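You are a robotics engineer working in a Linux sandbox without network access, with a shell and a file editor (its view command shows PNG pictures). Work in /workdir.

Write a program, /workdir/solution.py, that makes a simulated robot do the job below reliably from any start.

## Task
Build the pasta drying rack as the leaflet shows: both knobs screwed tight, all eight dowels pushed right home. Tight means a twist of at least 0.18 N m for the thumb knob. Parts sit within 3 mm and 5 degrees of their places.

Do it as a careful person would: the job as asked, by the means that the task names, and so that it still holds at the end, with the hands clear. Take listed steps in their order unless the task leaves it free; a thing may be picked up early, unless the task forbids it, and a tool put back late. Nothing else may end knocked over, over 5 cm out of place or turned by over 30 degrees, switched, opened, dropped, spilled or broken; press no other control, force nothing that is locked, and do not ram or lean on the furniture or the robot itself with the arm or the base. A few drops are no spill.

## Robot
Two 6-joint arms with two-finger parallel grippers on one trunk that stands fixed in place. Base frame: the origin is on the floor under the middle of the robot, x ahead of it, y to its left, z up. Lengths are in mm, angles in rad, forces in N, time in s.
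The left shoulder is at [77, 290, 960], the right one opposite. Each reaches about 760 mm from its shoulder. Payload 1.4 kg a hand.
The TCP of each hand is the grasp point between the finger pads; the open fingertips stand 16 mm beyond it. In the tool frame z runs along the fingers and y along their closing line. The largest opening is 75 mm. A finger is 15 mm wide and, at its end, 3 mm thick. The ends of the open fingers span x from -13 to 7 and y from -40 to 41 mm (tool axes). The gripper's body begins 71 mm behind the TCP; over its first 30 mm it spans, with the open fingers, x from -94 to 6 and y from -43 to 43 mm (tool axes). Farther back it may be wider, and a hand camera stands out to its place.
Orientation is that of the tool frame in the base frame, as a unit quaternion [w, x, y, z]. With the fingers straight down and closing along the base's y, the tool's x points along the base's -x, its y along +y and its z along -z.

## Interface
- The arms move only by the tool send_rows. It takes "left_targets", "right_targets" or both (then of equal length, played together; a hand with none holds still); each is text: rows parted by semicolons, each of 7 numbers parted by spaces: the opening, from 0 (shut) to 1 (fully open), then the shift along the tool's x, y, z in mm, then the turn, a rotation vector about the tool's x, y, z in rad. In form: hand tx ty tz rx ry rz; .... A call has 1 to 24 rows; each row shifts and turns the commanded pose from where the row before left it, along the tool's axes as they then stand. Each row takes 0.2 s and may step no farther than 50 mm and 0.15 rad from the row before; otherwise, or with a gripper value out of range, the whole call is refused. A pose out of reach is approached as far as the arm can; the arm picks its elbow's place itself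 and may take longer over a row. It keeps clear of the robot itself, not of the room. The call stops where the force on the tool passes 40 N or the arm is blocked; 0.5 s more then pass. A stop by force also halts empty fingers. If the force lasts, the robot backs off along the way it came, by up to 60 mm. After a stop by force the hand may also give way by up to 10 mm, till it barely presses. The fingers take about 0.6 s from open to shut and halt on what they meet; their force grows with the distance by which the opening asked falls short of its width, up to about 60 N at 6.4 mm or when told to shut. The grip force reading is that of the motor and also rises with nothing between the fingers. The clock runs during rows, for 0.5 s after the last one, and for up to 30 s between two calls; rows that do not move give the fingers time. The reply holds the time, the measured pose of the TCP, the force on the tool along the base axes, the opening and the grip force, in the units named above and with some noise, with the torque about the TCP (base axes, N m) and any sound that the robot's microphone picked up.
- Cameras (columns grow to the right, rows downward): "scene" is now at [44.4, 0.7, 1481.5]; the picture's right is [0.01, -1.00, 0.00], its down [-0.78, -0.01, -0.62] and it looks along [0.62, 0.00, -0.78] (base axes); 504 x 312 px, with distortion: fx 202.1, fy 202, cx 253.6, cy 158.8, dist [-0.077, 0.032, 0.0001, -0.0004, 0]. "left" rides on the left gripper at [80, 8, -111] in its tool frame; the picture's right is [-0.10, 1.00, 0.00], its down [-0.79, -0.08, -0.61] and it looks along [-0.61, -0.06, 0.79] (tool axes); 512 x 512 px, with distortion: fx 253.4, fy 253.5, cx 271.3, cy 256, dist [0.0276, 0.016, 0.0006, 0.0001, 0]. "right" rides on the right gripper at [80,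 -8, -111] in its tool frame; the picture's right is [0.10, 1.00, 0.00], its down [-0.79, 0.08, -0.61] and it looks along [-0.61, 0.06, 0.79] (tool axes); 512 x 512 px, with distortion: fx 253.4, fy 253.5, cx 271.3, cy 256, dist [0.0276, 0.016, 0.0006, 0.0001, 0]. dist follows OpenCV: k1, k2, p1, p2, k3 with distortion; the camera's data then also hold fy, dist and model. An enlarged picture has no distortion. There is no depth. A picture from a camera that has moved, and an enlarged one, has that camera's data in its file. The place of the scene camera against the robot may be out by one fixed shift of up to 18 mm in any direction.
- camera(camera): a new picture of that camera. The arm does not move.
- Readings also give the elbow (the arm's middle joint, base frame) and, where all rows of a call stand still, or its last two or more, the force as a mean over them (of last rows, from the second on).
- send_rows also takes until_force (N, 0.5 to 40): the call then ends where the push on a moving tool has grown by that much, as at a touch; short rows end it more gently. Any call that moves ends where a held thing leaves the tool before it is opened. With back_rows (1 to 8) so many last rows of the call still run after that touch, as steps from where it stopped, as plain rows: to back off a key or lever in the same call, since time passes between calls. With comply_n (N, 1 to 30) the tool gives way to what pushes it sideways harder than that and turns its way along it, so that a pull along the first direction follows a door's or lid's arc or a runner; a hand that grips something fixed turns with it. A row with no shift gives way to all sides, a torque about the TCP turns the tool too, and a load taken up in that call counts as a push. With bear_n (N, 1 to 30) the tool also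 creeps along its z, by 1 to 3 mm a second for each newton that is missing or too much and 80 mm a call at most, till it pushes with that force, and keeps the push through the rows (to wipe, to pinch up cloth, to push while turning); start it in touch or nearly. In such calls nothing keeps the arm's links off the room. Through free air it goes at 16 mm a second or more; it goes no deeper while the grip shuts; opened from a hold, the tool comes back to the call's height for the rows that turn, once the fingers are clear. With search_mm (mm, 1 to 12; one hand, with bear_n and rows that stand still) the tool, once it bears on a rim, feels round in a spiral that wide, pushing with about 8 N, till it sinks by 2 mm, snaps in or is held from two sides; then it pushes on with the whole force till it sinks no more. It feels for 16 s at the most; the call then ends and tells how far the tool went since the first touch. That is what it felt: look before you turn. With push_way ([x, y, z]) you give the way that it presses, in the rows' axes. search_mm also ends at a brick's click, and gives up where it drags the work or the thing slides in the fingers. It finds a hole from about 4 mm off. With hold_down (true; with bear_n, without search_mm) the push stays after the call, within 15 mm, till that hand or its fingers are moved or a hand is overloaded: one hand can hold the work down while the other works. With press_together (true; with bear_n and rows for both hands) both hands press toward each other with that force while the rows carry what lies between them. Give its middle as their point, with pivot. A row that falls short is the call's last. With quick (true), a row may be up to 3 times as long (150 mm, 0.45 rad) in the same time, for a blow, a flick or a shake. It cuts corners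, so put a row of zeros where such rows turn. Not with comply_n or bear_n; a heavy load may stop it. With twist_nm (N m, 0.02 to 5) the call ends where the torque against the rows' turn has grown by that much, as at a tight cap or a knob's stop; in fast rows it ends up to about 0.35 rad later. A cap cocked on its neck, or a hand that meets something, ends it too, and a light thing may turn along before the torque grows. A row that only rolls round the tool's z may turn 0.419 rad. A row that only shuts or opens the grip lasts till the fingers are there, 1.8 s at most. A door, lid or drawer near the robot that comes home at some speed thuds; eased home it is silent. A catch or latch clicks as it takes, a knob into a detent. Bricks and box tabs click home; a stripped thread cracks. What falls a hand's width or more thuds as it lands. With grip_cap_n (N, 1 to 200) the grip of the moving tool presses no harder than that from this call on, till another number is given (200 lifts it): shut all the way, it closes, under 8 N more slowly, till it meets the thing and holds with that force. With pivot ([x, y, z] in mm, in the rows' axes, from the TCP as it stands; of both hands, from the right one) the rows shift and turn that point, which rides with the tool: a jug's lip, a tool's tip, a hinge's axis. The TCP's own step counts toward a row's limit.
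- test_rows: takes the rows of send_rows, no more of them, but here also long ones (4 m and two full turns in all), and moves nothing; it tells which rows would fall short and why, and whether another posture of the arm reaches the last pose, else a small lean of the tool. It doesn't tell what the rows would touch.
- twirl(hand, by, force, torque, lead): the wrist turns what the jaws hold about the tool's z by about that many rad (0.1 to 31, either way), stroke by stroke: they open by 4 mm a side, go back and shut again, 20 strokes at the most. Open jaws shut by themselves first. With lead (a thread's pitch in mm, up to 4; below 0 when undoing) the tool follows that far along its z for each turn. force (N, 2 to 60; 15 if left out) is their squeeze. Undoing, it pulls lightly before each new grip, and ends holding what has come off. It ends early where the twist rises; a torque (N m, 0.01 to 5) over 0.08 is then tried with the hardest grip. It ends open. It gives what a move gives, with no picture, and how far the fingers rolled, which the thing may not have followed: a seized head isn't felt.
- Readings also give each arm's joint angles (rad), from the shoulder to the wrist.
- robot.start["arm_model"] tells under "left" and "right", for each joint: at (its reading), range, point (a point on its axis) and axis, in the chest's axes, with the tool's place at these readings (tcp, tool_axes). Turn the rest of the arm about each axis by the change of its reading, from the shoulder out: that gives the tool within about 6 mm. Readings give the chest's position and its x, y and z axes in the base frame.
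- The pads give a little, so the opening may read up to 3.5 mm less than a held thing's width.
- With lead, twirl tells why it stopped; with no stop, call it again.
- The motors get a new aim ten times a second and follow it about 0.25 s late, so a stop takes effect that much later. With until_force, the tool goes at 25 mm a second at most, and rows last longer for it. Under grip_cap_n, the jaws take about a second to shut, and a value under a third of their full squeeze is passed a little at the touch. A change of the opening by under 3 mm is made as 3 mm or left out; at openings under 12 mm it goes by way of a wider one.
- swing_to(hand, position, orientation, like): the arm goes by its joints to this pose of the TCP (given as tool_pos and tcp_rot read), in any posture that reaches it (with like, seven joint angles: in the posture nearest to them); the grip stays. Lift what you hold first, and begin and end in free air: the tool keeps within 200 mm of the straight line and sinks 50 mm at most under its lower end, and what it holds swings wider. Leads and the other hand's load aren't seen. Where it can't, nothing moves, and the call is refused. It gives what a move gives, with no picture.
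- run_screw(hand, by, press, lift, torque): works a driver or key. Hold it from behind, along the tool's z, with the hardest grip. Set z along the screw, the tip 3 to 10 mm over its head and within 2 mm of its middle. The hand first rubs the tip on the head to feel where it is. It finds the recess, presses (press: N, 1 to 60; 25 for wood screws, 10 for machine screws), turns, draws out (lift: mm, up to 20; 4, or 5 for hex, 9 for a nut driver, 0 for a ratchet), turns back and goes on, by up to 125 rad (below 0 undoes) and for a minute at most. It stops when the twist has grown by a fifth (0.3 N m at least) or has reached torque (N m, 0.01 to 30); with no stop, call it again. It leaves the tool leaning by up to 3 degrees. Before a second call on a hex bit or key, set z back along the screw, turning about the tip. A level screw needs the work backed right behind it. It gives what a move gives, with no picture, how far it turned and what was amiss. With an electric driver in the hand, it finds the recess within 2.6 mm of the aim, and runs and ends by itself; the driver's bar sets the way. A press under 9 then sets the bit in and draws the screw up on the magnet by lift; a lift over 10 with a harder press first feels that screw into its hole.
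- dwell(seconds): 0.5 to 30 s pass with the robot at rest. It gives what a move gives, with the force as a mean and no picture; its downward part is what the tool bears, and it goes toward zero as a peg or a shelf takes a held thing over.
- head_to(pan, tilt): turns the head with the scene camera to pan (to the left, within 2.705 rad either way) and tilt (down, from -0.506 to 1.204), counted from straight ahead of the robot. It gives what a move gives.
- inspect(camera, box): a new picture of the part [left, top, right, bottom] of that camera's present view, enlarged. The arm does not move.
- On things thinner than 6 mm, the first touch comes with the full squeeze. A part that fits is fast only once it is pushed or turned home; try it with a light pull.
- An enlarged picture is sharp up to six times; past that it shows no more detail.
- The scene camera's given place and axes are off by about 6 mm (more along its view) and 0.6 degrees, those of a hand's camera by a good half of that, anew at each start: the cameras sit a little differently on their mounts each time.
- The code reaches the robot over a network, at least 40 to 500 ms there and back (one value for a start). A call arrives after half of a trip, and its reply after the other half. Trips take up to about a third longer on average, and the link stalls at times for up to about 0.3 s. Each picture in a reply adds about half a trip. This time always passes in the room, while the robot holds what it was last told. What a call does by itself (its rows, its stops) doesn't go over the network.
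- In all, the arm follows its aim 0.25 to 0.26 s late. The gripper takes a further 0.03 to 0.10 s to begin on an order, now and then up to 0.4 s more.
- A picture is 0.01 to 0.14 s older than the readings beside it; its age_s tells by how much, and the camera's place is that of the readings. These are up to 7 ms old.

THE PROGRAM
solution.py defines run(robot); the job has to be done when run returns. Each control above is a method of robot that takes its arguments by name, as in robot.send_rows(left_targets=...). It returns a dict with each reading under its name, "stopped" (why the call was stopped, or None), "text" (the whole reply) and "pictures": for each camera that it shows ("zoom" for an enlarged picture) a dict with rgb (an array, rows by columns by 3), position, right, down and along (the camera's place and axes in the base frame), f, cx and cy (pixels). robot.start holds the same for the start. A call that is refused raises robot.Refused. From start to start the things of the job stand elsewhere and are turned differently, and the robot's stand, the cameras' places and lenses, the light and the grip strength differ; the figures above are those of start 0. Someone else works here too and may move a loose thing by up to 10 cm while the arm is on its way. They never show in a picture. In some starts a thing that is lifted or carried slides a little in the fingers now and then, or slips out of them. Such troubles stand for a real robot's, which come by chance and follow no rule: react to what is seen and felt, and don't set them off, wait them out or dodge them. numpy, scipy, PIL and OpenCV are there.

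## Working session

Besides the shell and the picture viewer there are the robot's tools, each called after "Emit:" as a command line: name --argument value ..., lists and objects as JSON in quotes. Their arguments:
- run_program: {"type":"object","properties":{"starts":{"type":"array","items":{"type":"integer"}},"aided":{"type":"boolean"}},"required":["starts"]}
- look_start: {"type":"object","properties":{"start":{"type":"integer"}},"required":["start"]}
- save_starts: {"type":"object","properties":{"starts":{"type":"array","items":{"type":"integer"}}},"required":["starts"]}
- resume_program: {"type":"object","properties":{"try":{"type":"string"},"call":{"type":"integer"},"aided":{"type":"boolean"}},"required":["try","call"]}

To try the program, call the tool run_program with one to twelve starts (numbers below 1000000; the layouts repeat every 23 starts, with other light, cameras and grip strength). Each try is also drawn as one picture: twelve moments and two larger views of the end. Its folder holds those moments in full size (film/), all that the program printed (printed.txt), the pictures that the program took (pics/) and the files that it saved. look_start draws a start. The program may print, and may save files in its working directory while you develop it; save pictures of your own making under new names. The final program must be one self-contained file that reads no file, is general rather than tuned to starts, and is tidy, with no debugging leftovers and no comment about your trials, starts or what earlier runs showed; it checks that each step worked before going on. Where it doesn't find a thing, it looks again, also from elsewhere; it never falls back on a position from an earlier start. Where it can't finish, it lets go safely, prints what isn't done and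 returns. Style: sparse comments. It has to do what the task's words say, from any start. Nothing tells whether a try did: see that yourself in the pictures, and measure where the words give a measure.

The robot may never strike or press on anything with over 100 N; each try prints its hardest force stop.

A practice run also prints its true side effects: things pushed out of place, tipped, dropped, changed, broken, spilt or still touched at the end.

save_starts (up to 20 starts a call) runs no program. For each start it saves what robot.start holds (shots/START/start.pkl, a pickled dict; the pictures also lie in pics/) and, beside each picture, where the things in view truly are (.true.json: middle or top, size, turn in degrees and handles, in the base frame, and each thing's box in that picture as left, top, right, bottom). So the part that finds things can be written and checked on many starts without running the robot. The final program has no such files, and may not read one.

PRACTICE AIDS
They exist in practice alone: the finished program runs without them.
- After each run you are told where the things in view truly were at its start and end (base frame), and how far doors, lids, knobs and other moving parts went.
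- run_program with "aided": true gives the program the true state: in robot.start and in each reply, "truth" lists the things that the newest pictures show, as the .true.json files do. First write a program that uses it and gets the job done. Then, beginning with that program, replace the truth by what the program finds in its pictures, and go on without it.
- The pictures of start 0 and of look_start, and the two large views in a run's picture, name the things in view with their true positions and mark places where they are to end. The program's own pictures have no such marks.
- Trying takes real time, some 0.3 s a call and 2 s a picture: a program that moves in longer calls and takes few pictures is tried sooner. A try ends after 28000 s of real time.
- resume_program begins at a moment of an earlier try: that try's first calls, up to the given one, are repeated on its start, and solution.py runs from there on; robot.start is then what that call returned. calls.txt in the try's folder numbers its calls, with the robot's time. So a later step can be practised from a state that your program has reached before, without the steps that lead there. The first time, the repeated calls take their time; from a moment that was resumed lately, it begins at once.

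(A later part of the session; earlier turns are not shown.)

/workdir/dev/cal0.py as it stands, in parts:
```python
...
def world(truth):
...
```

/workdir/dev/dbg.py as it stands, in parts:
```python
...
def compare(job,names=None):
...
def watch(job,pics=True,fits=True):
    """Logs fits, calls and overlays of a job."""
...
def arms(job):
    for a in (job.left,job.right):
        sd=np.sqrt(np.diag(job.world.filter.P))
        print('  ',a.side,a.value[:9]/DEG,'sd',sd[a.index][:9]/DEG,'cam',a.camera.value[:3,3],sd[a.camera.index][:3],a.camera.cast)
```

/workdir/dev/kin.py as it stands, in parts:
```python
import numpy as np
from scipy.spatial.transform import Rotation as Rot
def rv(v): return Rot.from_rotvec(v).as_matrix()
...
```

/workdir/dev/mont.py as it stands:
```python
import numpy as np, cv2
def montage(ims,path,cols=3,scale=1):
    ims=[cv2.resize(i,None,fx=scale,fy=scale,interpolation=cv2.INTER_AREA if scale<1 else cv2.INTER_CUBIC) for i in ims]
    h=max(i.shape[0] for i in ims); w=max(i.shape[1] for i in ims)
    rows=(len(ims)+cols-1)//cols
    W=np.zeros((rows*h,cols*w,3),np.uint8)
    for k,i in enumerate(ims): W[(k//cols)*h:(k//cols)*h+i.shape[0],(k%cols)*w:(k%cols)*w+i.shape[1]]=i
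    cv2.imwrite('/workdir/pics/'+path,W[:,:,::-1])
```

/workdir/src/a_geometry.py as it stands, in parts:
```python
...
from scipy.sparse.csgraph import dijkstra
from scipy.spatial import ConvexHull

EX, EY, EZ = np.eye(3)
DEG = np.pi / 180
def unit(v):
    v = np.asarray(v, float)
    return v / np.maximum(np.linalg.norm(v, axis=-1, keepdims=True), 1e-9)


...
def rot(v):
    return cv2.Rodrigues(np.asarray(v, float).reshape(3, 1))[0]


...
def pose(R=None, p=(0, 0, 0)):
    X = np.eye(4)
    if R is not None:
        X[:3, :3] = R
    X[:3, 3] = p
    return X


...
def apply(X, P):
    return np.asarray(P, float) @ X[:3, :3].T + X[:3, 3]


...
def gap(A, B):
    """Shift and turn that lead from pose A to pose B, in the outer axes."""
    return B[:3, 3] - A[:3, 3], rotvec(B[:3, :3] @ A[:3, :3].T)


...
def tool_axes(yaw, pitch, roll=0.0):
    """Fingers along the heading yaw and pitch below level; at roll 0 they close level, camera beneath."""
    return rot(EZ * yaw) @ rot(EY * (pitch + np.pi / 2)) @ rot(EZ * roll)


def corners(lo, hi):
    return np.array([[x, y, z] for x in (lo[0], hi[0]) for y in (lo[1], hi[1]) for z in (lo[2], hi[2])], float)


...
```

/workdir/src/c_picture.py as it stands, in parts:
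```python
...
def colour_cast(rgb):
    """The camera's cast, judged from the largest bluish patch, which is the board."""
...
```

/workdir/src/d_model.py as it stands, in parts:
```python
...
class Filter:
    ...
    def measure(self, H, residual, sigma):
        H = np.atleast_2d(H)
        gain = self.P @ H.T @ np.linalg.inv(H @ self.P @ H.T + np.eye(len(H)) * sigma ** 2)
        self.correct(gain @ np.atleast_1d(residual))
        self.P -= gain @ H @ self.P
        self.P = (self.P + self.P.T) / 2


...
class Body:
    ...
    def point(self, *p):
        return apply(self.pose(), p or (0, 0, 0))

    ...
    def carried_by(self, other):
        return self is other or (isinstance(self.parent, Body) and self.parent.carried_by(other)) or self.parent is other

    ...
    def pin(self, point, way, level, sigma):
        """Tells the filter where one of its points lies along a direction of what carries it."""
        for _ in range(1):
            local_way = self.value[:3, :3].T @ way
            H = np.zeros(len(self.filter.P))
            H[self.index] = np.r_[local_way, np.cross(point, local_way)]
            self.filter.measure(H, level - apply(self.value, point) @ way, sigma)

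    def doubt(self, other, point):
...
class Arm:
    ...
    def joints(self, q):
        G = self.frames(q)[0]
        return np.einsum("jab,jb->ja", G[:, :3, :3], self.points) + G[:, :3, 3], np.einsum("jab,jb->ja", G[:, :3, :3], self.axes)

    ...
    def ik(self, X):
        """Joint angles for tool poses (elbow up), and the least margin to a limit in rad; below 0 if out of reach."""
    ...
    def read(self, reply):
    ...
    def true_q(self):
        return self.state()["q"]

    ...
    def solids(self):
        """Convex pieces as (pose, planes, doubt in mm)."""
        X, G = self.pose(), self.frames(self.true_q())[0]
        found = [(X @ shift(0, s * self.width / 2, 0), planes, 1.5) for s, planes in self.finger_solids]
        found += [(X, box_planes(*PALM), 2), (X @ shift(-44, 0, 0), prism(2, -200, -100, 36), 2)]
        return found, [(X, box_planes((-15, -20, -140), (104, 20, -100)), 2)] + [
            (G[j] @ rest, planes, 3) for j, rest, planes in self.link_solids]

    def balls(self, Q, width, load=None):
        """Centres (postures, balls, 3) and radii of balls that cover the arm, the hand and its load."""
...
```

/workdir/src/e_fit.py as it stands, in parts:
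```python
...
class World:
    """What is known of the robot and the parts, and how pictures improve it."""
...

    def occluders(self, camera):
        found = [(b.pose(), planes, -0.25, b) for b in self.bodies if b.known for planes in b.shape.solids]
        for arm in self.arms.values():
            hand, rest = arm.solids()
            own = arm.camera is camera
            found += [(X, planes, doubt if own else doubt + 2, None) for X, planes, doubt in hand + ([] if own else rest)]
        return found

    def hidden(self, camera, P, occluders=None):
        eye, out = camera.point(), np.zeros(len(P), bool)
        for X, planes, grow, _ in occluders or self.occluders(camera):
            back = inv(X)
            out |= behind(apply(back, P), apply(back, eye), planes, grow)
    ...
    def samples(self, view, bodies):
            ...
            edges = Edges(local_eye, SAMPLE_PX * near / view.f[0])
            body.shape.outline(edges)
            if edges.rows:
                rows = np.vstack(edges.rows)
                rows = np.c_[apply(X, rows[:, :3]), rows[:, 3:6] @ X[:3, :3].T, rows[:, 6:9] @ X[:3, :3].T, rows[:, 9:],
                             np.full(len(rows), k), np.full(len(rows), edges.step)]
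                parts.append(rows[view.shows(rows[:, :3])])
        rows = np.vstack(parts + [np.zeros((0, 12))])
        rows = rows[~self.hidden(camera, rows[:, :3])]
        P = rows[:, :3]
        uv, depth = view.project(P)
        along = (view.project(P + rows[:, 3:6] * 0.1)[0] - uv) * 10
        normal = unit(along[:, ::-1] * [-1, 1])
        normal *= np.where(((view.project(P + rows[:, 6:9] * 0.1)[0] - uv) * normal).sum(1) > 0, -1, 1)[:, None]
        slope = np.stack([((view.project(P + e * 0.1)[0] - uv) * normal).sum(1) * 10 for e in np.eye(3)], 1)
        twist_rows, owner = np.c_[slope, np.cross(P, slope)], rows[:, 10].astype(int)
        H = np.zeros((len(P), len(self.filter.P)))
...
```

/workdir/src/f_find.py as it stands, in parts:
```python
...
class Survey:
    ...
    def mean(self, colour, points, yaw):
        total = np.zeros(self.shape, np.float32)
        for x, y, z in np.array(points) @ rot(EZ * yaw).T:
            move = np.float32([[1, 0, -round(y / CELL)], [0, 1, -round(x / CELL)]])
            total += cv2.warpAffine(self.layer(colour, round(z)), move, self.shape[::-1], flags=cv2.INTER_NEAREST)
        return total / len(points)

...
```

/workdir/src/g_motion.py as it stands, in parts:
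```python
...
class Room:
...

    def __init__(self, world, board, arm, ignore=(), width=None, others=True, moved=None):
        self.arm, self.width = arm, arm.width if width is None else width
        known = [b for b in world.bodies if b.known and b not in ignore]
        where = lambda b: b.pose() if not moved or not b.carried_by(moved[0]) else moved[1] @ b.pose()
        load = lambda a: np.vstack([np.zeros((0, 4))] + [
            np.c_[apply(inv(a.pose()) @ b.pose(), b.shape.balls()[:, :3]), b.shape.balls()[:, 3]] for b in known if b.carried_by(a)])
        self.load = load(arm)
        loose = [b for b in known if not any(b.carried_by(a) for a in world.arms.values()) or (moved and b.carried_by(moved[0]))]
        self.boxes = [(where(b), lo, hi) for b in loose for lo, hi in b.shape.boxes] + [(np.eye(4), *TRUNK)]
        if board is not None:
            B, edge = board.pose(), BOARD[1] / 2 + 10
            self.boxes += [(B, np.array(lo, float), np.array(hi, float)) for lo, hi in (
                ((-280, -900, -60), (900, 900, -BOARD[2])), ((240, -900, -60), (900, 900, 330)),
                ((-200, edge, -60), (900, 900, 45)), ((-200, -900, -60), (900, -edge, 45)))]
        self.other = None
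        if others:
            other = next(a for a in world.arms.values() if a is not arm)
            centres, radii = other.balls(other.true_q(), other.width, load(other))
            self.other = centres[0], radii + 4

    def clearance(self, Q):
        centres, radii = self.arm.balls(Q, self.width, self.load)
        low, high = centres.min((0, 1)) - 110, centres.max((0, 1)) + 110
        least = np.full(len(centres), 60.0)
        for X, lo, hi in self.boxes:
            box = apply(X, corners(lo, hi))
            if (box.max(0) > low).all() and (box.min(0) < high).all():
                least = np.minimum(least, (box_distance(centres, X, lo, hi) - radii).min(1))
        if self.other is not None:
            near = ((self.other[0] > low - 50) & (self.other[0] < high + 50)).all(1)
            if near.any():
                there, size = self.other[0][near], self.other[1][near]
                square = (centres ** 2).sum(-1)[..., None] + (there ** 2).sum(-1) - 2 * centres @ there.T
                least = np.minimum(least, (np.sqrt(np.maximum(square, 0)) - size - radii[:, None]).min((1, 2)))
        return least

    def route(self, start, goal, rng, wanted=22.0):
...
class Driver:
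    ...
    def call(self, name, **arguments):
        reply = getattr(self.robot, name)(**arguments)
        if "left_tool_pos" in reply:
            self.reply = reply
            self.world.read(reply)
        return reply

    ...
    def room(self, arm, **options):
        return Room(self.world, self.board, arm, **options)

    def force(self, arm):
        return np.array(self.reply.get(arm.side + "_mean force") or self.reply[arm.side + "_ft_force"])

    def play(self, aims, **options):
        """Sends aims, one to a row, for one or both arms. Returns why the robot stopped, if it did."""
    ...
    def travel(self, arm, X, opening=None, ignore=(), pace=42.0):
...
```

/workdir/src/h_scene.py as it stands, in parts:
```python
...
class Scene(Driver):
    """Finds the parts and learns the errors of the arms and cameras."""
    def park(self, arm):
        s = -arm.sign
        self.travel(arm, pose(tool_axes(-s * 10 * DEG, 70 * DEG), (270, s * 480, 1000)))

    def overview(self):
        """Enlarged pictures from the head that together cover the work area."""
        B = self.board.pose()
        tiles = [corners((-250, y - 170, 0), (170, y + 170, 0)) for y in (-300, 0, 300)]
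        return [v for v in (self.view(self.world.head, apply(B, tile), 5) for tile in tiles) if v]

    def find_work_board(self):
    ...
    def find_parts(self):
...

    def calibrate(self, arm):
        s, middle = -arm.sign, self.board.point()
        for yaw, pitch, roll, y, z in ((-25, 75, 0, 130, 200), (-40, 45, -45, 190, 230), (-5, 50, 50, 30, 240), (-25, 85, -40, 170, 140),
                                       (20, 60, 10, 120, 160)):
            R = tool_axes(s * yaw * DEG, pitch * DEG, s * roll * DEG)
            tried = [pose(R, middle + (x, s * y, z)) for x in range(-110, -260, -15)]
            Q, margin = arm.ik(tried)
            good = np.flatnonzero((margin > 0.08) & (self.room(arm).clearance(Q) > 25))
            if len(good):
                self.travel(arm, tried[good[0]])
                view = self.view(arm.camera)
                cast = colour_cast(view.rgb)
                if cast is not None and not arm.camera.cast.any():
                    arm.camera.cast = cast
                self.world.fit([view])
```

```bash
cd /workdir; cat > dev/reach.py <<'E'
import sys; sys.path.insert(0,'/workdir/src')
from h_scene import *
import pickle
np.set_printoptions(precision=2,suppress=True,linewidth=200)
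s=pickle.load(open('/workdir/shots/1/start.pkl','rb'))
w=World(s); L,R=w.arms['left'],w.arms['right']
if __name__=='__main__':
    print(R.links,R.wrist_in_tool,R.shoulder,R.crank)
    for z in (990,925,770):
        print('z',z)
        for r in range(330,700,30):
            out=[]
            for p in (20,30,40,45,50,55,60,70,80):
                ys=np.arange(-180,180,3)
                X=np.array([pose(tool_axes(y*DEG,p*DEG),(60+r,-300,z)) for y in ys])
                m=R.ik(X)[1]>0.03
                k=60
                while k<119 and m[k]: k+=1
                out.append('%d:%3d'%(p,ys[k]-3 if m[60] else -1))
            print(r,' '.join(out))
E
python3 dev/reach.py
```

```text
[np.float64(263.996230572782), np.float64(252.19458171860234), np.float64(74.0283867230598)] [ -44.02    0.01 -166.35] [ 20.04 960.  ] 0.24028613442479332
z 990
330 20: 72 30: 78 40: 81 45: 84 50: 87 55: 90 60: 93 70:102 80:117
360 20: 72 30: 78 40: 81 45: 84 50: 84 55: 87 60: 90 70: 96 80:114
390 20: 75 30: 78 40: 81 45: 81 50: 84 55: 84 60: 84 70: 87 80: 96
420 20: 75 30: 75 40: 78 45: 78 50: 78 55: 81 60: 81 70: 78 80: 66
450 20: 75 30: 75 40: 75 45: 75 50: 75 55: 75 60: 72 70: 66 80: -1
480 20: 72 30: 72 40: 72 45: 72 50: 69 55: 69 60: 63 70: 39 80: -1
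510 20: 72 30: 69 40: 66 45: 63 50: 60 55: 54 60: 45 70: -1 80: -1
540 20: 69 30: 63 40: 57 45: 54 50: 45 55: 33 60: -1 70: -1 80: -1
570 20: 63 30: 57 40: 48 45: 39 50: 27 55: -1 60: -1 70: -1 80: -1
600 20: 57 30: 48 40: 36 45: 21 50: -1 55: -1 60: -1 70: -1 80: -1
630 20: 51 30: 39 40: 12 45: -1 50: -1 55: -1 60: -1 70: -1 80: -1
660 20: 42 30: 24 40: -1 45: -1 50: -1 55: -1 60: -1 70: -1 80: -1
690 20: 27 30: -1 40: -1 45: -1 50: -1 55: -1 60: -1 70: -1 80: -1
z 925
330 20: 72 30: 81 40: 90 45: 93 50: 96 55:102 60:105 70:111 80:117
360 20: 75 30: 84 40: 90 45: 96 50: 99 55:102 60:105 70:111 80:117
390 20: 78 30: 84 40: 90 45: 93 50: 96 55:102 60:105 70:111 80:117
420 20: 78 30: 84 40: 87 45: 90 50: 93 55: 96 60: 99 70:111 80:117
450 20: 78 30: 81 40: 84 45: 87 50: 87 55: 90 60: 93 70: 99 80:117
480 20: 75 30: 78 40: 81 45: 81 50: 81 55: 84 60: 84 70: 84 80: 72
510 20: 75 30: 75 40: 75 45: 75 50: 75 55: 72 60: 69 70: 48 80: -1
540 20: 72 30: 69 40: 66 45: 66 50: 60 55: 57 60: 48 70: -1 80: -1
570 20: 66 30: 63 40: 57 45: 54 50: 48 55: 36 60:  6 70: -1 80: -1
600 20: 63 30: 57 40: 48 45: 39 50: 27 55: -1 60: -1 70: -1 80: -1
630 20: 57 30: 48 40: 33 45: 18 50: -1 55: -1 60: -1 70: -1 80: -1
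660 20: 48 30: 36 40: -1 45: -1 50: -1 55: -1 60: -1 70: -1 80: -1
690 20: 36 30: 15 40: -1 45: -1 50: -1 55: -1 60: -1 70: -1 80: -1
z 770
330 20: -1 30: 81 40: 90 45: 93 50: 96 55:102 60:105 70:111 80:117
360 20: -1 30: 84 40: 90 45: 96 50: 99 55:102 60:105 70:111 80:117
390 20: -1 30: 84 40: 93 45: 96 50: 99 55:102 60:105 70:111 80:117
420 20: 78 30: 87 40: 93 45: 96 50: 99 55:102 60:105 70:111 80:117
450 20: 81 30: 87 40: 93 45: 96 50: 99 55:102 60:105 70:111 80:117
480 20: 81 30: 87 40: 96 45: 99 50:102 55:105 60:108 70:111 80:117
510 20: 78 30: 81 40: 87 45: 87 50: 90 55: 93 60: 96 70:108 80:117
540 20: 75 30: 75 40: 78 45: 78 50: 78 55: 78 60: 75 70: 66 80: -1
570 20: 69 30: 69 40: 69 45: 66 50: 63 55: 60 60: 54 70: -1 80: -1
600 20: 66 30: 63 40: 57 45: 54 50: 51 55: 42 60: 24 70: -1 80: -1
630 20: 60 30: 54 40: 48 45: 39 50: 30 55: -1 60: -1 70: -1 80: -1
660 20: 51 30: 45 40: 30 45: 15 50: -1 55: -1 60: -1 70: -1 80: -1
690 20: 39 30: 27 40: -1 45: -1 50: -1 55: -1 60: -1 70: -1 80: -1
```

```bash
cd /workdir; cat > solution.py <<'E'
import sys; sys.path.insert(0,'/workdir/dev')
from dbg import *
def run(robot):
    j=Scene(robot); watch(j)
    j.park(j.left); j.park(j.right)
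    a=j.right; log=[]
    def rec(tag):
        r=j.reply
        log.append((tag,a.ik(a.aim)[0],a.ik(a.read_pose)[0],a.q.copy(),np.array(r['right_ft_force']),np.array(r['right_moment']),r['clock']))
    for X in (pose(tool_axes(0,45*DEG),(480,-50,990)),pose(tool_axes(20*DEG,60*DEG),(380,-250,900))):
        j.travel(a,X); rec('arrive')
        q0=a.ik(a.aim)[0]; q=q0.copy()
        for n,d in ((10,0.12),(16,-0.12),(12,0.12),(3,-0.6),(3,0.6),(2,-2),(2,2)):
            for k in range(n):
                q=q+d*DEG*np.array([1,1,-1,1.5,1.5,1.5])
                j.play({a:[a.fk(q)]}); rec('step')
        j.call('dwell',seconds=2); rec('dwell')
        j.call('dwell',seconds=5); rec('dwell')
        for rep in range(2):
            j.play({a:[a.fk(q+amp*DEG*np.array([1,1,-1,1.5,1.5,1.5])) for amp in (-1,-1,.8,.8,-.6,-.6,.45,.45,-.3,-.3,.2,.2,-.1,-.1,0)]}); rec('dither')
    pickle.dump(log,open('log.pkl','wb'))
E
```

```text
(no output)
```

Emit:
run_program --starts '[1]'

```text
start 1: the program ran to its end; ended at 129 s after 108 calls; force stops 0; side effects: none; picture: runs/010_start1/film.png
truly, at the start (base frame, mm): pasta rack foot middle [526.0, 108.0, 762.0], turned -90.0 degrees; pasta rack post middle [606.0, -22.0, 864.0], turned -90.0 degrees; pasta rack post middle [606.0, -102.0, 864.0], turned -90.0 degrees; pasta rack beam middle [525.0, 263.0, 767.0], turned -90.0 degrees; drying dowel middle [390.0, 408.0, 766.0], turned -180.0 degrees; drying dowel middle [430.0, 408.0, 766.0], turned -180.0 degrees; drying dowel middle [470.0, 408.0, 766.0], turned -180.0 degrees; drying dowel middle [510.0, 408.0, 766.0], turned -180.0 degrees; drying dowel middle [391.0, -192.0, 766.0], turned -180.0 degrees; drying dowel middle [431.0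, -192.0, 766.0], turned -180.0 degrees; drying dowel middle [471.0, -192.0, 766.0], turned -180.0 degrees; drying dowel middle [511.0, -192.0, 766.0], turned -180.0 degrees; thumb knob middle [542.0, -51.0, 760.0], turned -103.0 degrees; thumb knob middle [386.0, 14.0, 760.0], turned -91.0 degrees; yellow t-shirt middle [610.0, -447.0, 772.0], its own corners (two of the hem, then the upper outer ends) [[615.0, -526.0, 741.0], [606.0, -454.0, 741.0], [709.0, -398.0, 741.0], [534.0, -502.0, 741.0]], the middle of its top edge [633.0, -363.0, 745.0], 20% lying open
truly, at the end (base frame, mm): pasta rack foot middle [526.0, 108.0, 762.0], turned -90.0 degrees; pasta rack post middle [606.0, -22.0, 864.0], turned -90.0 degrees; pasta rack post middle [606.0, -102.0, 864.0], turned -90.0 degrees; pasta rack beam middle [525.0, 263.0, 767.0], turned -90.0 degrees; drying dowel middle [390.0, 408.0, 766.0], turned -180.0 degrees; drying dowel middle [430.0, 408.0, 766.0], turned -180.0 degrees; drying dowel middle [470.0, 408.0, 766.0], turned -180.0 degrees; drying dowel middle [510.0, 408.0, 766.0], turned -180.0 degrees; drying dowel middle [391.0, -192.0, 766.0], turned -180.0 degrees; drying dowel middle [431.0, -192.0, 766.0], turned -180.0 degrees; drying dowel middle [471.0, -192.0, 766.0], turned -180.0 degrees; drying dowel middle [511.0, -192.0, 766.0], turned -180.0 degrees; thumb knob middle [542.0, -51.0, 760.0], turned -103.0 degrees; thumb knob middle [386.0, 14.0, 760.0], turned -91.0 degrees; yellow t-shirt middle [610.0, -447.0, 772.0], its own corners (two of the hem, then the upper outer ends) [[615.0, -526.0, 741.0], [606.0, -454.0, 741.0], [709.0, -398.0, 741.0], [534.0, -502.0, 741.0]], the middle of its top edge [633.0, -363.0, 745.0], 20% lying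 open; blue work board middle [506.0, 108.0, 754.0], turned -90.0 degrees
```

```bash
cd /workdir; cat > /tmp/a.py <<'E'
import sys; sys.path.insert(0,'/workdir/dev')
from reach import *
log=pickle.load(open('/workdir/runs/010_start1/log.pkl','rb'))
rows=[]
for tag,qc,qm,q,F,M,t in log:
    P,A=R.joints(q); X=R.fk(q)
    tau=np.cross(A,X[:3,3]-P)@F/1000+A@M
    print('%-6s'%tag,(qc-qm)/DEG,tau,F,np.round(R.fk(qc)[:3,3]-X[:3,3],1))
    rows.append(np.r_[(qc-qm)/DEG,tau])
rows=np.array(rows)
for j in range(6): print(j,np.polyfit(rows[:,j],rows[:,6+j],1))
E
python3 /tmp/a.py; cat runs/010_start1/calls.txt | head -8
```

```text
arrive [ 0.07  0.13 -0.18 -0.17  0.32  0.39] [-0.31  0.91  2.08  1.46  0.08 -0.18] [-4.5 -3.5 -2.3] [1.5 0.7 0.6]
step   [ 0.09  0.17 -0.09 -0.16  0.44  0.48] [-0.36  0.15  0.43  0.35  0.09 -0.09] [-0.6 -1.3 -0.3] [1.  0.5 0. ]
step   [ 0.19  0.26 -0.21  0.03  0.59  0.28] [-0.07  0.6   1.29  0.89 -0.01 -0.14] [-2.8 -2.  -1.5] [ 0.5  0.6 -1. ]
step   [ 0.28  0.29 -0.22  0.18  0.75  0.43] [-0.42  0.42  0.88  0.61  0.1  -0.1 ] [-1.4 -1.9 -1. ] [-0.1  1.4 -0.6]
step   [ 0.11  0.14 -0.08  0.23  0.36  0.37] [ 0.13 -1.03 -0.76 -0.16  0.02 -0.05] [-0.2  0.1  2.4] [-0.2 -0.1 -0.6]
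step   [ 0.09  0.25 -0.07  0.23  0.45  0.43] [-0.06 -0.09 -0.09 -0.04  0.01 -0.02] [ 0.2 -0.1  0.2] [ 0.1 -0.3 -1.6]
step   [ 0.05  0.24 -0.2   0.28  0.17  0.3 ] [-1.27  0.79  2.5   1.83  0.41 -0.28] [-5.2 -6.3 -2.4] [ 0.2 -0.  -1.5]
step   [ 0.2   0.11 -0.02  0.14  0.44  0.53] [-0.68  0.34  0.92  0.68  0.22 -0.14] [-1.5 -2.6 -0.9] [-0.6  0.5 -0.9]
step   [ 0.17  0.24 -0.19  0.41  0.48  0.62] [-0.16 -0.37 -0.29 -0.09  0.02 -0.05] [ 0.3 -0.4  0.8] [-0.8  0.6 -1.4]
step   [ 0.21  0.36 -0.25  0.48  0.57  0.61] [-0.69  0.31  0.28  0.1   0.16 -0.08] [ 0.8 -1.3 -0.7] [-0.9  0.5 -1.5]
step   [ 0.22  0.17 -0.07  0.07  0.34  0.06] [ 0.51 -0.46 -1.54 -1.09 -0.18  0.04] [3.8 3.4 1.6] [-0.9  1.2 -0.3]
step   [ 0.   -0.02  0.05 -0.02  0.11 -0.07] [-0.15 -0.08  0.22  0.24  0.06 -0.05] [-0.8 -0.9  0.1] [-0.  -0.1  0.1]
step   [ 0.01 -0.14  0.12 -0.12 -0.02 -0.25] [-0.21  0.14  0.82  0.67  0.15 -0.12] [-2.3 -1.9 -0.5] [ 0.  -0.   0.6]
step   [-0.12 -0.25  0.24 -0.31 -0.21 -0.45] [ 0.02  0.31  0.24  0.06 -0.04 -0.01] [ 0.   0.  -0.7] [ 0.5 -0.5  1.1]
step   [-0.06 -0.3   0.27 -0.4  -0.19 -0.25] [-0.1  -0.43 -0.78 -0.49  0.06  0.07] [1.7 0.9 1.1] [ 0.4 -0.3  1.7]
step   [-0.19 -0.47  0.46 -0.65 -0.46 -0.42] [ 0.01  0.19  0.39  0.25  0.04 -0.04] [-0.9 -0.5 -0.5] [0.4 0.2 2. ]
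step   [-0.06 -0.25 -0.05  0.06 -0.2  -0.23] [ 0.54 -0.39 -1.05 -0.74 -0.18  0.14] [2.  2.6 1.1] [-0.2 -0.3  1.8]
step   [-0.22 -0.43  0.15 -0.21 -0.5  -0.42] [ 0.44  0.19 -0.44 -0.5  -0.18  0.09] [ 1.6  2.  -0.3] [ 0.2 -0.8  2.3]
step   [-0.23 -0.42  0.13 -0.26 -0.48 -0.41] [ 0.79  0.3  -1.25 -1.3  -0.38  0.23] [ 4.4  4.5 -0.4] [ 0.5 -0.2  3. ]
step   [-0.08 -0.42  0.11 -0.02 -0.23 -0.25] [ 0.32 -0.33 -0.97 -0.69 -0.11  0.08] [2.2 2.1 1. ] [-0.2 -0.7  1.9]
step   [-0.15 -0.46  0.21 -0.2  -0.4  -0.38] [-0.1  -0.42 -1.11 -0.81  0.06  0.09] [2.9 1.6 1.1] [-0.1 -0.7  2.5]
step   [-0.27 -0.58  0.33 -0.38 -0.58 -0.56] [ 0.2  -0.34 -0.84 -0.59 -0.04  0.06] [1.8 1.6 0.9] [ 0.3 -1.2  2.9]
step   [-0.04 -0.32 -0.01  0.01 -0.14 -0.24] [ 0.48 -0.39 -0.97 -0.67 -0.14  0.11] [1.8 2.3 1.1] [ 0.1 -0.4  2.6]
step   [-0.23 -0.51  0.21 -0.27 -0.45 -0.46] [ 0.75 -0.21 -0.73 -0.56 -0.25  0.13] [1.1 2.5 0.6] [ 0.6 -0.9  3.1]
step   [-0.25 -0.59  0.25 -0.37 -0.53 -0.44] [ 0.53  0.01 -0.08 -0.05 -0.14  0.01] [-0.3  1.1  0.1] [ 0.6 -0.7  3.6]
step   [-0.1  -0.38 -0.07  0.16 -0.24 -0.25] [ 0.52 -0.33 -0.79 -0.54 -0.18  0.1 ] [1.3 2.  0.9] [-0.5 -0.6  2.6]
step   [-0.18 -0.49  0.07 -0.05 -0.4  -0.41] [ 0.18 -0.14 -0.58 -0.46 -0.04  0.1 ] [1.4 1.4 0.4] [-0.1 -1.1  3. ]
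step   [-0.07 -0.34 -0.17  0.28 -0.13 -0.25] [ 0.35 -0.64 -0.83 -0.41 -0.04  0.  ] [0.8 1.3 1.6] [-0.6 -0.6  3.5]
step   [-0.08 -0.34  0.05 -0.16 -0.1  -0.24] [ 0.54  0.33  0.25  0.07 -0.22  0.04] [-0.6  0.9 -0.7] [ 0.5 -0.3  3.8]
step   [-0.05 -0.23 -0.2   0.23  0.19  0.07] [-0.26  0.26  0.67  0.47  0.05 -0.08] [-1.3 -1.5 -0.7] [ 0.5 -1.2  3. ]
step   [ 0.08 -0.18 -0.13  0.21  0.24  0.16] [-0.19  0.11 -0.06 -0.11  0.04 -0.01] [ 0.8  0.  -0.2] [-0.4  0.   2.6]
step   [ 0.13  0.03 -0.06  0.02  0.27 -0.06] [-0.16 -0.27 -1.05 -0.8   0.02  0.03] [3.3 1.5 0.9] [-0.3  0.3  0. ]
step   [ 0.3   0.22 -0.34  0.38  0.61  0.25] [-0.37  0.42  0.47  0.21  0.08 -0.07] [ 0. -1. -1.] [-0.8  0.7  0.5]
step   [ 0.26  0.24 -0.27  0.34  0.56  0.21] [-0.05 -0.32 -0.59 -0.37  0.02  0.01] [1.3 0.6 0.8] [-0.7  0.3  0.1]
step   [ 0.06  0.37 -0.5   0.62  0.19  0.15] [-0.04  0.54  0.72  0.39 -0.03 -0.06] [-1.  -0.8 -1.3] [-0.   0.3 -0.4]
step   [ 0.18  0.49 -0.64  0.82  0.37  0.33] [-0.64 -0.05  0.24  0.23  0.19 -0.07] [-0.2 -1.7  0. ] [-0.4  0.7 -0.9]
step   [ 0.11  0.08 -0.    0.1   0.18  0.15] [-0.   -0.29 -0.57 -0.36 -0.01  0.  ] [1.3 0.7 0.8] [-0.3  0.4 -0.7]
step   [ 0.14  0.2  -0.13  0.26  0.31  0.26] [-0.25 -0.3  -0.24 -0.06  0.09 -0.07] [ 0.4 -0.5  0.7] [-0.6  0.6 -1.2]
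step   [ 0.12  0.31 -0.26  0.49  0.31  0.24] [-0.28  0.24  0.62  0.45  0.06 -0.12] [-1.1 -1.5 -0.6] [-0.1 -0.4 -1.7]
step   [-0.19 -0.21  0.21 -0.28 -0.24 -0.1 ] [ 0.57 -0.43 -1.51 -1.14 -0.2   0.19] [3.5 3.6 1.3] [ 0.9 -1.1  1.1]
step   [-0.29 -0.53  0.13 -0.16 -0.51 -0.45] [ 0.13 -0.18 -0.93 -0.73 -0.03  0.08] [2.7 2.  0.7] [ 0.3 -0.9  3.4]
step   [-0.2  -0.54  0.19 -0.21 -0.38 -0.09] [ 0.43 -0.39 -0.85 -0.58 -0.11  0.09] [1.4 1.9 1. ] [ 0.1 -1.5  3.5]
step   [ 0.09 -0.02 -0.32  0.35 -0.07  0.02] [-0.42 -0.43 -0.41 -0.15  0.15 -0.05] [ 0.8 -0.6  1. ] [0.2 0.7 2.4]
step   [ 0.05  0.28 -0.38  0.25  0.27  0.18] [-0.4   0.4   1.02  0.72  0.09 -0.12] [-2.  -2.3 -1.1] [ 0.4  0.6 -0.1]
step   [ 0.09  0.07 -0.13  0.2   0.19  0.04] [-0.27  0.08  0.74  0.62  0.08 -0.09] [-2.1 -2.  -0.4] [-0.6  0.7 -0.2]
step   [-0.2  -0.6   0.22 -0.3  -0.32 -0.16] [-0.31  0.45  1.23  0.84  0.15 -0.06] [-2.9 -2.3 -1.4] [ 0.4 -1.3  3.9]
step   [-0.23 -0.32  0.02  0.13 -0.67  0.05] [ 0.71 -1.21 -2.74 -1.82 -0.18  0.23] [5.5 4.9 3.4] [-0.5 -0.2  2.1]
step   [ 0.18  0.1  -0.01  0.08  0.36  0.29] [-0.8   1.56  3.02  1.96  0.18 -0.26] [-5.4 -5.2 -4. ] [-0.1  0.8  0.3]
step   [ 0.05  0.21 -0.33  0.36  0.04  0.2 ] [-0.49  0.75  1.63  1.08  0.07 -0.13] [-3.1 -3.2 -2. ] [0.1 0.3 0.2]
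dwell  [ 0.    0.2  -0.29  0.31  0.01  0.16] [-0.4   0.56  1.24  0.86  0.07 -0.14] [-2.3 -2.5 -1.4] [-0.1  0.3 -0.2]
dwell  [ 0.    0.17 -0.2   0.25  0.01  0.16] [-0.78  0.19  0.63  0.44  0.26 -0.09] [-0.8 -2.4 -0.7] [-0.1  0.2 -0.2]
dither [-0.01 -0.27  0.24 -0.09 -0.   -0.06] [-0.54  0.47  0.67  0.39  0.16 -0.11] [-0.4 -1.6 -1.1] [-0.5 -0.5  0. ]
dither [-0.02 -0.2  -0.04  0.21  0.12  0.03] [ 0.21  0.44  0.49  0.23 -0.07 -0.03] [-0.8  0.  -1. ] [-0.4 -0.4  2.1]
arrive [-0.39 -0.38  0.15  0.03 -0.4  -0.5 ] [ 0.14 -0.54 -2.07 -1.29 -0.04  0.04] [5.6 1.6 1. ] [ 0.2 -1.7  1.5]
step   [-0.45 -0.15 -0.14  0.15 -0.36 -0.22] [-0.06 -0.17 -0.13 -0.01 -0.01 -0.05] [-0.1 -0.4  0.6] [ 0.7 -1.6  1.4]
step   [-0.27 -0.03 -0.23  0.3  -0.15  0.01] [ 0.2   0.12  0.05 -0.04 -0.07  0.02] [ 0.2  0.7 -0.5] [ 0.4 -0.9  1.1]
step   [-0.24  0.16 -0.43  0.53 -0.1  -0.22] [ 0.18  0.1  -0.02 -0.11 -0.11 -0.01] [ 0.4  0.5 -0.6] [ 0.3 -0.9  0.9]
step   [-0.11  0.01 -0.06  0.01  0.07 -0.02] [ 0.13  0.13  0.84  0.63 -0.04  0.01] [-2.7 -0.1  0.2] [ 0.5 -0.6  0.2]
step   [ 0.01  0.14 -0.16  0.16  0.25  0.16] [ 0.07  0.09  0.06  0.   -0.04  0.  ] [ 0.1  0.2 -0.3] [ 0.2 -0.3 -0. ]
step   [-0.    0.11 -0.04  0.03  0.3  -0.  ] [ 0.11  0.4   1.79  1.23 -0.08 -0.02] [-5.2 -0.8 -0.3] [ 0.2 -1.4 -0.4]
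step   [ 0.2   0.13 -0.03  0.18  0.63  0.22] [-0.07  0.2   0.53  0.3   0.05  0.  ] [-1.2 -0.4 -0.5] [-0.4 -0.6 -0.3]
step   [-0.03  0.03 -0.15  0.37  0.16  0.09] [-0.47 -0.08 -0.08 -0.03  0.21 -0.1 ] [ 0.2 -1.6  0.2] [-0.6 -0.4 -0.1]
step   [ 0.09  0.15 -0.27  0.55  0.34  0.27] [-0.23  0.36  0.75  0.4   0.13 -0.04] [-1.3 -1.  -0.9] [-0.8 -0.1 -0.3]
step   [-0.    0.28 -0.34  0.33  0.03  0.12] [-0.08  0.32  0.79  0.41  0.07 -0.03] [-1.7 -0.6 -0.9] [0.6 0.2 0. ]
step   [-0.1   0.14 -0.21  0.17 -0.14 -0.04] [-0.03 -0.09  0.12  0.16  0.    0.02] [-0.8 -0.2  0.5] [0.8 0.1 0.3]
step   [-0.22  0.02 -0.09 -0.01 -0.32 -0.22] [-0.21  0.08  0.53  0.4   0.07  0.01] [-1.6 -0.9  0.1] [ 1.1 -0.1  0.5]
step   [-0.31 -0.12 -0.    0.19 -0.07 -0.12] [-0.31  0.65  1.75  0.99  0.17 -0.07] [-3.9 -1.8 -1.6] [-0.1 -2.1  0.2]
step   [-0.23 -0.19  0.1  -0.02 -0.18 -0.24] [ 0.07  0.16  0.23  0.06 -0.04  0.05] [-0.3  0.3 -0.6] [ 0.2 -1.1  0.5]
step   [-0.28 -0.3   0.28 -0.06 -0.32 -0.37] [-0.1  -0.19 -0.88 -0.54  0.02  0.02] [2.6 0.2 0.4] [-0.9 -0.8  0.4]
step   [-0.4  -0.43  0.39 -0.22 -0.5  -0.55] [ 0.17  0.07 -0.28 -0.25 -0.11  0.08] [ 1.2  0.9 -0.4] [-0.6 -1.1  0.6]
step   [-0.43 -0.45  0.44 -0.43 -0.55 -0.3 ] [ 0.27 -0.4  -0.76 -0.38 -0.15  0.05] [1.2 1.1 1.1] [-0.4 -1.2  0.7]
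step   [-0.53 -0.57  0.55 -0.61 -0.72 -0.46] [ 0.38 -0.03 -0.54 -0.38 -0.15  0.09] [ 1.7  1.7 -0.1] [ 0.2 -1.4  1.3]
step   [-0.41 -0.27  0.29 -0.39 -0.35 -0.17] [-0.22 -0.54 -1.9  -1.18  0.07 -0.12] [ 5.2 -0.1  1. ] [ 0.6 -1.2  0.8]
step   [-0.38 -0.5   0.52 -0.7  -0.38 -0.37] [-0.23  0.01 -0.38 -0.33  0.08 -0.06] [ 1.6 -0.6 -0.4] [ 1.3 -1.   1.2]
step   [-0.38 -0.26  0.07 -0.09 -0.62 -0.55] [ 0.08 -0.34 -1.05 -0.66 -0.07  0.01] [2.6 0.7 0.6] [ 0.6 -1.1  1.3]
step   [-0.22 -0.31  0.1  -0.18 -0.13 -0.25] [ 0.11 -0.12 -0.3  -0.14 -0.05  0.03] [0.6 0.5 0.4] [ 0.7 -1.1  1.5]
step   [-0.17 -0.43  0.3  -0.45 -0.23 -0.29] [-0.12 -0.01 -0.21 -0.16  0.07  0.02] [ 0.8 -0.1 -0.1] [ 0.6 -0.3  1.1]
step   [-0.26 -0.23  0.21 -0.17 -0.3  -0.23] [ 0.03 -0.15 -0.83 -0.56 -0.01  0.02] [2.5 0.6 0.1] [ 0.3 -0.7  0.4]
step   [-0.4  -0.26  0.13 -0.23 -0.49 -0.42] [ 0.04 -0.16 -0.53 -0.3  -0.    0.07] [1.3 0.6 0.4] [ 0.4 -1.   0.8]
step   [-0.28 -0.43  0.33 -0.46 -0.55 -0.4 ] [ 0.52 -0.07 -0.23 -0.13 -0.23  0.06] [0.4 1.7 0.2] [ 0.5 -0.4  1.1]
step   [-0.14 -0.31  0.21 -0.28 -0.36 -0.2 ] [ 0.25  0.18 -0.19 -0.22 -0.12  0.06] [ 1.3  1.1 -0.7] [ 0.2 -0.2  0.8]
step   [-0.22 -0.16  0.03 -0.07 -0.25 -0.08] [ 0.32  0.31  0.58  0.28 -0.15  0.01] [-1.1  0.7 -0.9] [ 0.  -0.   0.6]
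step   [-0.07 -0.04 -0.09  0.11 -0.06  0.12] [-0.21  0.08 -0.06 -0.1   0.1   0.02] [ 0.6 -0.4 -0.4] [-0.2  0.1  0.3]
step   [-0.06  0.03 -0.11  0.04 -0.06 -0.23] [ 0.11 -0.47 -0.34  0.01 -0.04  0.02] [-0.6  0.3  1.7] [0.8 0.3 0.9]
step   [ 0.04  0.15 -0.21  0.2   0.11 -0.07] [-0.09 -0.01  0.31  0.27  0.05 -0.02] [-1.2 -0.5  0.3] [ 0.7 -0.1  0.6]
step   [ 0.11  0.08 -0.07 -0.06  0.28  0.19] [0.02 0.6  1.73 1.03 0.03 0.05] [-4.2 -0.5 -1.3] [ 0.2  0.1 -0.4]
step   [ 0.22  0.14 -0.12  0.13  0.45  0.36] [-0.03  0.38  0.93  0.52  0.02 -0.01] [-2.  -0.5 -0.9] [ 0.1  0.4 -0. ]
step   [-0.12  0.26 -0.2   0.21 -0.13 -0.09] [-0.17  0.31  0.96  0.59  0.06 -0.02] [-2.3 -1.  -0.6] [ 0.4 -0.6 -0.4]
step   [ 0.02  0.38 -0.34  0.41  0.06  0.11] [-0.25 -0.01  0.41  0.38  0.1  -0.06] [-1.5 -1.2  0.5] [ 0.   0.3 -0.7]
step   [ 0.12  0.16 -0.2   0.23  0.13 -0.05] [ 0.32  0.63  2.31  1.45 -0.13  0.11] [-6.4  0.1 -1.1] [0.3 0.3 0.5]
step   [ 0.16  0.27 -0.36  0.45  0.3   0.17] [-0.05  0.14  0.68  0.46  0.06  0.02] [-2.  -0.4 -0.1] [-0.5  0.2 -0.3]
step   [-0.01 -0.07  0.16 -0.1   0.1   0.16] [-0.14  1.01  2.74  1.57  0.05 -0.02] [-6.3 -1.7 -2.4] [-0.2 -0.4 -0.1]
step   [-0.3  -0.31  0.22 -0.17 -0.43 -0.16] [ 0.17 -0.53 -1.31 -0.73 -0.11  0.08] [2.8 1.2 1.3] [-0.3 -0.6  0.7]
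step   [-0.22 -0.53  0.51 -0.51 -0.32 -0.29] [ 0.09 -0.21 -0.89 -0.58 -0.05  0.03] [2.5 0.8 0.3] [ 0.1 -0.9  0.9]
step   [-0.19 -0.39  0.24 -0.32 -0.32 -0.46] [-0.08  0.11  0.4   0.3   0.05  0.07] [-1.1 -0.2  0. ] [ 0.4 -0.4  1.2]
step   [ 0.19 -0.03 -0.06  0.11  0.39  0.05] [-0.11  0.36  1.02  0.6   0.06 -0.02] [-2.4 -0.8 -0.8] [-0.2 -0.1 -0.1]
step   [ 0.12  0.17 -0.23  0.12  0.15  0.23] [-0.2   0.39  1.1   0.66  0.11 -0.07] [-2.5 -1.2 -0.8] [0.4 0.1 0.1]
step   [ 0.03  0.16 -0.11  0.16  0.12  0.18] [ 0.11  0.87  2.53  1.5  -0.07  0.  ] [-6.2 -0.9 -1.9] [-0.5  0.  -0.7]
step   [-0.28 -0.48  0.45 -0.31 -0.3  -0.26] [ 0.24 -0.43 -1.91 -1.22 -0.1   0.05] [5.4 1.8 0.7] [-0.8 -1.   0.1]
step   [-0.31 -0.64  0.66 -0.44 -0.54 -0.2 ] [ 0.37  0.04  0.24  0.24 -0.17  0.16] [-0.9  1.3  0.3] [-0.6 -0.6  0.4]
step   [ 0.13  0.19 -0.27  0.3   0.11  0.16] [ 0.17  0.37  1.26  0.76 -0.09  0.01] [-3.3 -0.1 -0.8] [0.  0.9 0.1]
step   [ 0.09  0.24 -0.22  0.18  0.37  0.18] [ 0.15  0.97  2.13  1.11 -0.04 -0.01] [-4.3 -0.4 -2.6] [ 0.2 -0.2 -0.1]
dwell  [ 0.09  0.23 -0.18  0.15  0.38  0.19] [-0.06  0.49  1.04  0.57 -0.    0.04] [-2.  -0.5 -1.2] [ 0.  -0.1 -0.7]
dwell  [ 0.08  0.29 -0.23  0.25  0.37  0.17] [-0.08  0.29  0.76  0.45  0.02 -0.03] [-1.7 -0.7 -0.6] [-0.6 -0.2 -1.3]
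dither [-0.13 -0.29  0.23 -0.18 -0.13 -0.14] [ 0.04  0.24  0.32  0.13  0.02 -0.03] [-0.3  0.  -0.7] [ 0.  -0.4  0.5]
dither [-0.11 -0.1   0.13 -0.16 -0.01 -0.16] [ 0.39  0.73  1.55  0.79 -0.18  0.1 ] [-3.2  0.8 -2. ] [ 0.3 -0.7  0.1]
0 [-0.8  -0.06]
1 [0.57 0.13]
2 [-1.7   0.15]
3 [0.78 0.07]
4 [0.17 0.  ]
5 [-0.17 -0.01]
1 1.7 s send_rows
2 3.4 s send_rows
3 6.9 s send_rows
4 7.8 s send_rows
5 8.7 s send_rows
6 9.6 s send_rows
7 10.5 s send_rows
8 11.4 s send_rows
```

```bash
cd /workdir; python3 - <<'E'
import re
def sub(f,a,b,n=1):
    s=open(f).read(); assert a in s,(f,a); open(f,'w').write(s.replace(a,b,n))
sub('src/a_geometry.py','from scipy.spatial import ConvexHull\n','from scipy.spatial import ConvexHull\nfrom scipy.spatial.transform import Rotation\n')
sub('src/d_model.py','''        for _ in range(1):
            local_way = self.value[:3, :3].T @ way
            H = np.zeros(len(self.filter.P))
            H[self.index] = np.r_[local_way, np.cross(point, local_way)]
            self.filter.measure(H, level - apply(self.value, point) @ way, sigma)
''','''        local_way = self.value[:3, :3].T @ way
        H = np.zeros(len(self.filter.P))
        H[self.index] = np.r_[local_way, np.cross(point, local_way)]
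        self.filter.measure(H, level - apply(self.value, point) @ way, sigma)
''')
sub('src/e_fit.py','''    def occluders(self, camera):
        found = [(b.pose(), planes, -0.25, b) for b in self.bodies if b.known for planes in b.shape.solids]
        for arm in self.arms.values():
            hand, rest = arm.solids()
            own = arm.camera is camera
            found += [(X, planes, doubt if own else doubt + 2, None) for X, planes, doubt in hand + ([] if own else rest)]
        return found

    def hidden(self, camera, P, occluders=None):
        eye, out = camera.point(), np.zeros(len(P), bool)
        for X, planes, grow, _ in occluders or self.occluders(camera):
''','''    def occluders(self, camera, without=None):
        found = [(b.pose(), planes, -0.25) for b in self.bodies if b.known and b is not without for planes in b.shape.solids]
        for arm in self.arms.values():
            hand, rest = arm.solids()
            own = arm.camera is camera
            if arm is not without:
                found += [(X, planes, doubt if own else doubt + 2) for X, planes, doubt in hand + ([] if own else rest)]
        return found

    def hidden(self, eye, P, occluders):
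        out = np.zeros(len(P), bool)
        for X, planes, grow in occluders:
''')
sub('src/e_fit.py','rows[~self.hidden(camera, rows[:, :3])]','rows[~self.hidden(eye, rows[:, :3], self.occluders(camera))]')
s=open('src/h_scene.py').read()
s=re.sub(r' *print\(.*\n','',s)
s=s[:s.index('    def calibrate')]+'''    def vantage(self, arm, points, azimuth, elevation, distance=260.0, roll=0.0, keep_off=None):
        """Brings a hand's camera to the clear place nearest to the wish (in degrees and mm) that shows the points."""
        points = np.atleast_2d(points)
        steps = (range(-48, 49, 12), range(-24, 25, 8), (-40, 0, 40, 90, 150), (-40, -20, 0, 20, 40))
        away = np.stack(np.meshgrid(*steps), -1).reshape(-1, 4)
        wish = away[np.argsort(np.linalg.norm(away * (1, 1.3, 0.25, 0.5), axis=1))] + (azimuth, elevation + 90, distance, roll)
        sight = Rotation.from_euler("ZYZ", wish[:, [0, 1, 3]], degrees=True).as_matrix()
        eyes = points.mean(0) - sight[:, :, 2] * wish[:, 2:3]
        X = np.tile(np.eye(4), (len(wish), 1, 1))
        X[:, :3, :3] = sight @ rot(EY * 17 * DEG)
        X[:, :3, 3] = eyes - X[:, :3, :3] @ arm.camera.value[:3, 3]
        Q, margin = arm.ik(X)
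        good = np.flatnonzero(margin > 0.08)[:400]
        if len(good):
            good = good[self.room(arm, keep_off=keep_off).clearance(Q[good]) > 28]
        occluders = self.world.occluders(arm.camera, arm)
        for k in good[:60]:
            if self.world.hidden(eyes[k], points + unit(eyes[k] - points) * 20, occluders).mean() < 0.3:
                self.travel(arm, X[k])
                return True
        return False

    def look(self, points, cameras, border=25.0, bodies=None):
        """Fits the model to enlarged pictures of the points from each camera that shows them."""
        points, views = np.atleast_2d(points), []
        for camera in cameras:
            eye = camera.point()
            around = np.vstack([points + unit(eye - points) * 22 + d for d in corners((-12,) * 3, (12,) * 3)])
            if not self.world.hidden(eye, around, self.world.occluders(camera)).all():
                views.append(self.view(camera, points, border))
        views = [v for v in views if v]
        return self.world.fit(views, bodies) if views else {}

    def calibrate(self, arm):
        target = self.board.point(0, -arm.sign * 60, 0)
        for azimuth, elevation, distance, roll in ((20, 50, 400, 0), (70, 30, 330, 45), (-5, 25, 330, -45), (50, 65, 290, -50),
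                                                   (15, 55, 290, 60)):
            if self.vantage(arm, target, arm.sign * azimuth, elevation, distance, arm.sign * roll):
                view = self.view(arm.camera)
                cast = colour_cast(view.rgb)
                if cast is not None and not arm.camera.cast.any():
                    arm.camera.cast = cast
                self.world.fit([view])
'''
open('src/h_scene.py','w').write(s)
sub('src/g_motion.py','others=True, moved=None):','keep_off=None):')
sub('src/g_motion.py','''        where = lambda b: b.pose() if not moved or not b.carried_by(moved[0]) else moved[1] @ b.pose()
''','')
sub('src/g_motion.py',' or (moved and b.carried_by(moved[0]))]',']')
sub('src/g_motion.py','(where(b), lo, hi)','(b.pose(), lo, hi)')
sub('src/g_motion.py','''        self.other = None
        if others:
            other = next(a for a in world.arms.values() if a is not arm)
            centres, radii = other.balls(other.true_q(), other.width, load(other))
            self.other = centres[0], radii + 4
''','''        other = next(a for a in world.arms.values() if a is not arm)
        postures = [other.true_q()] + [other.ik(X)[0] for X in keep_off or ()]
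        centres, radii = other.balls(postures, other.width, load(other))
        self.other = centres.reshape(-1, 3), np.tile(radii, len(postures)) + 4
''')
sub('src/g_motion.py','''        if self.other is not None:
            near = ((self.other[0] > low - 50) & (self.other[0] < high + 50)).all(1)
            if near.any():
                there, size = self.other[0][near], self.other[1][near]
                square = (centres ** 2).sum(-1)[..., None] + (there ** 2).sum(-1) - 2 * centres @ there.T
                least = np.minimum(least, (np.sqrt(np.maximum(square, 0)) - size - radii[:, None]).min((1, 2)))
''','''        near = ((self.other[0] > low - 50) & (self.other[0] < high + 50)).all(1)
        if near.any():
            there, size = self.other[0][near], self.other[1][near]
            for k in range(0, len(centres), 64):
                apart = cdist(centres[k:k + 64].reshape(-1, 3), there) - size
                least[k:k + 64] = np.minimum(least[k:k + 64], (apart.min(1).reshape(-1, len(radii)) - radii).min(1))
''')
sub('src/a_geometry.py','from scipy.spatial.transform','from scipy.spatial.distance import cdist\nfrom scipy.spatial.transform')
E
cat >> dev/dbg.py <<'E'
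def save(job,name):
    """Checkpoint for resume_program."""
    d={k:v for k,v in job.__dict__.items() if k not in ('robot','call')}
    fit=job.world.__dict__.pop('fit')
    os.makedirs('/workdir/ck',exist_ok=True)
    pickle.dump(d,open('/workdir/ck/%s.pkl'%name,'wb'))
    job.world.fit=fit
    print('CHECKPOINT',name,'call',job.count,'t',job.reply['clock'])
def load(cls,robot,name,**k):
    job=cls.__new__(cls); job.__dict__.update(pickle.load(open('/workdir/ck/%s.pkl'%name,'rb'))); job.robot=robot
    c,n=job.count,job.nfit
    print('LOADED',name,'call',c,'t',job.reply['clock'],'robot t',robot.start.get('clock'))
    watch(job,**k); job.count,job.nfit=c,n
    return job
def st(job,a,tag=''):
    r=job.reply
    print('  [%d] %s pos'%(job.count,tag),a.pose()[:3,3],'lag',gap(a.read_pose,a.aim)[0],gap(a.read_pose,a.aim)[1]/DEG,'F',job.force(a),'M',r[a.side+'_moment'],'w',a.width,r[a.side+'_finger_force'])
def say(job):
    print('   >>',' | '.join(l for l in job.reply['text'].split('\n') if not l.startswith(('left_','right_','chest','head'))))
E
cat > solution.py <<'E'
import sys; sys.path.insert(0,'/workdir/dev')
from dbg import *
def run(robot):
    j=Scene(robot); watch(j)
    j.park(j.left); j.park(j.right)
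    j.find_work_board(); j.find_parts(); compare(j)
    for a in (j.left,j.right):
        j.calibrate(a); j.park(a)
    arms(j)
    j.world.fit(j.overview()); compare(j)
    save(j,'cal7')
E
```

```text
(no output)
```

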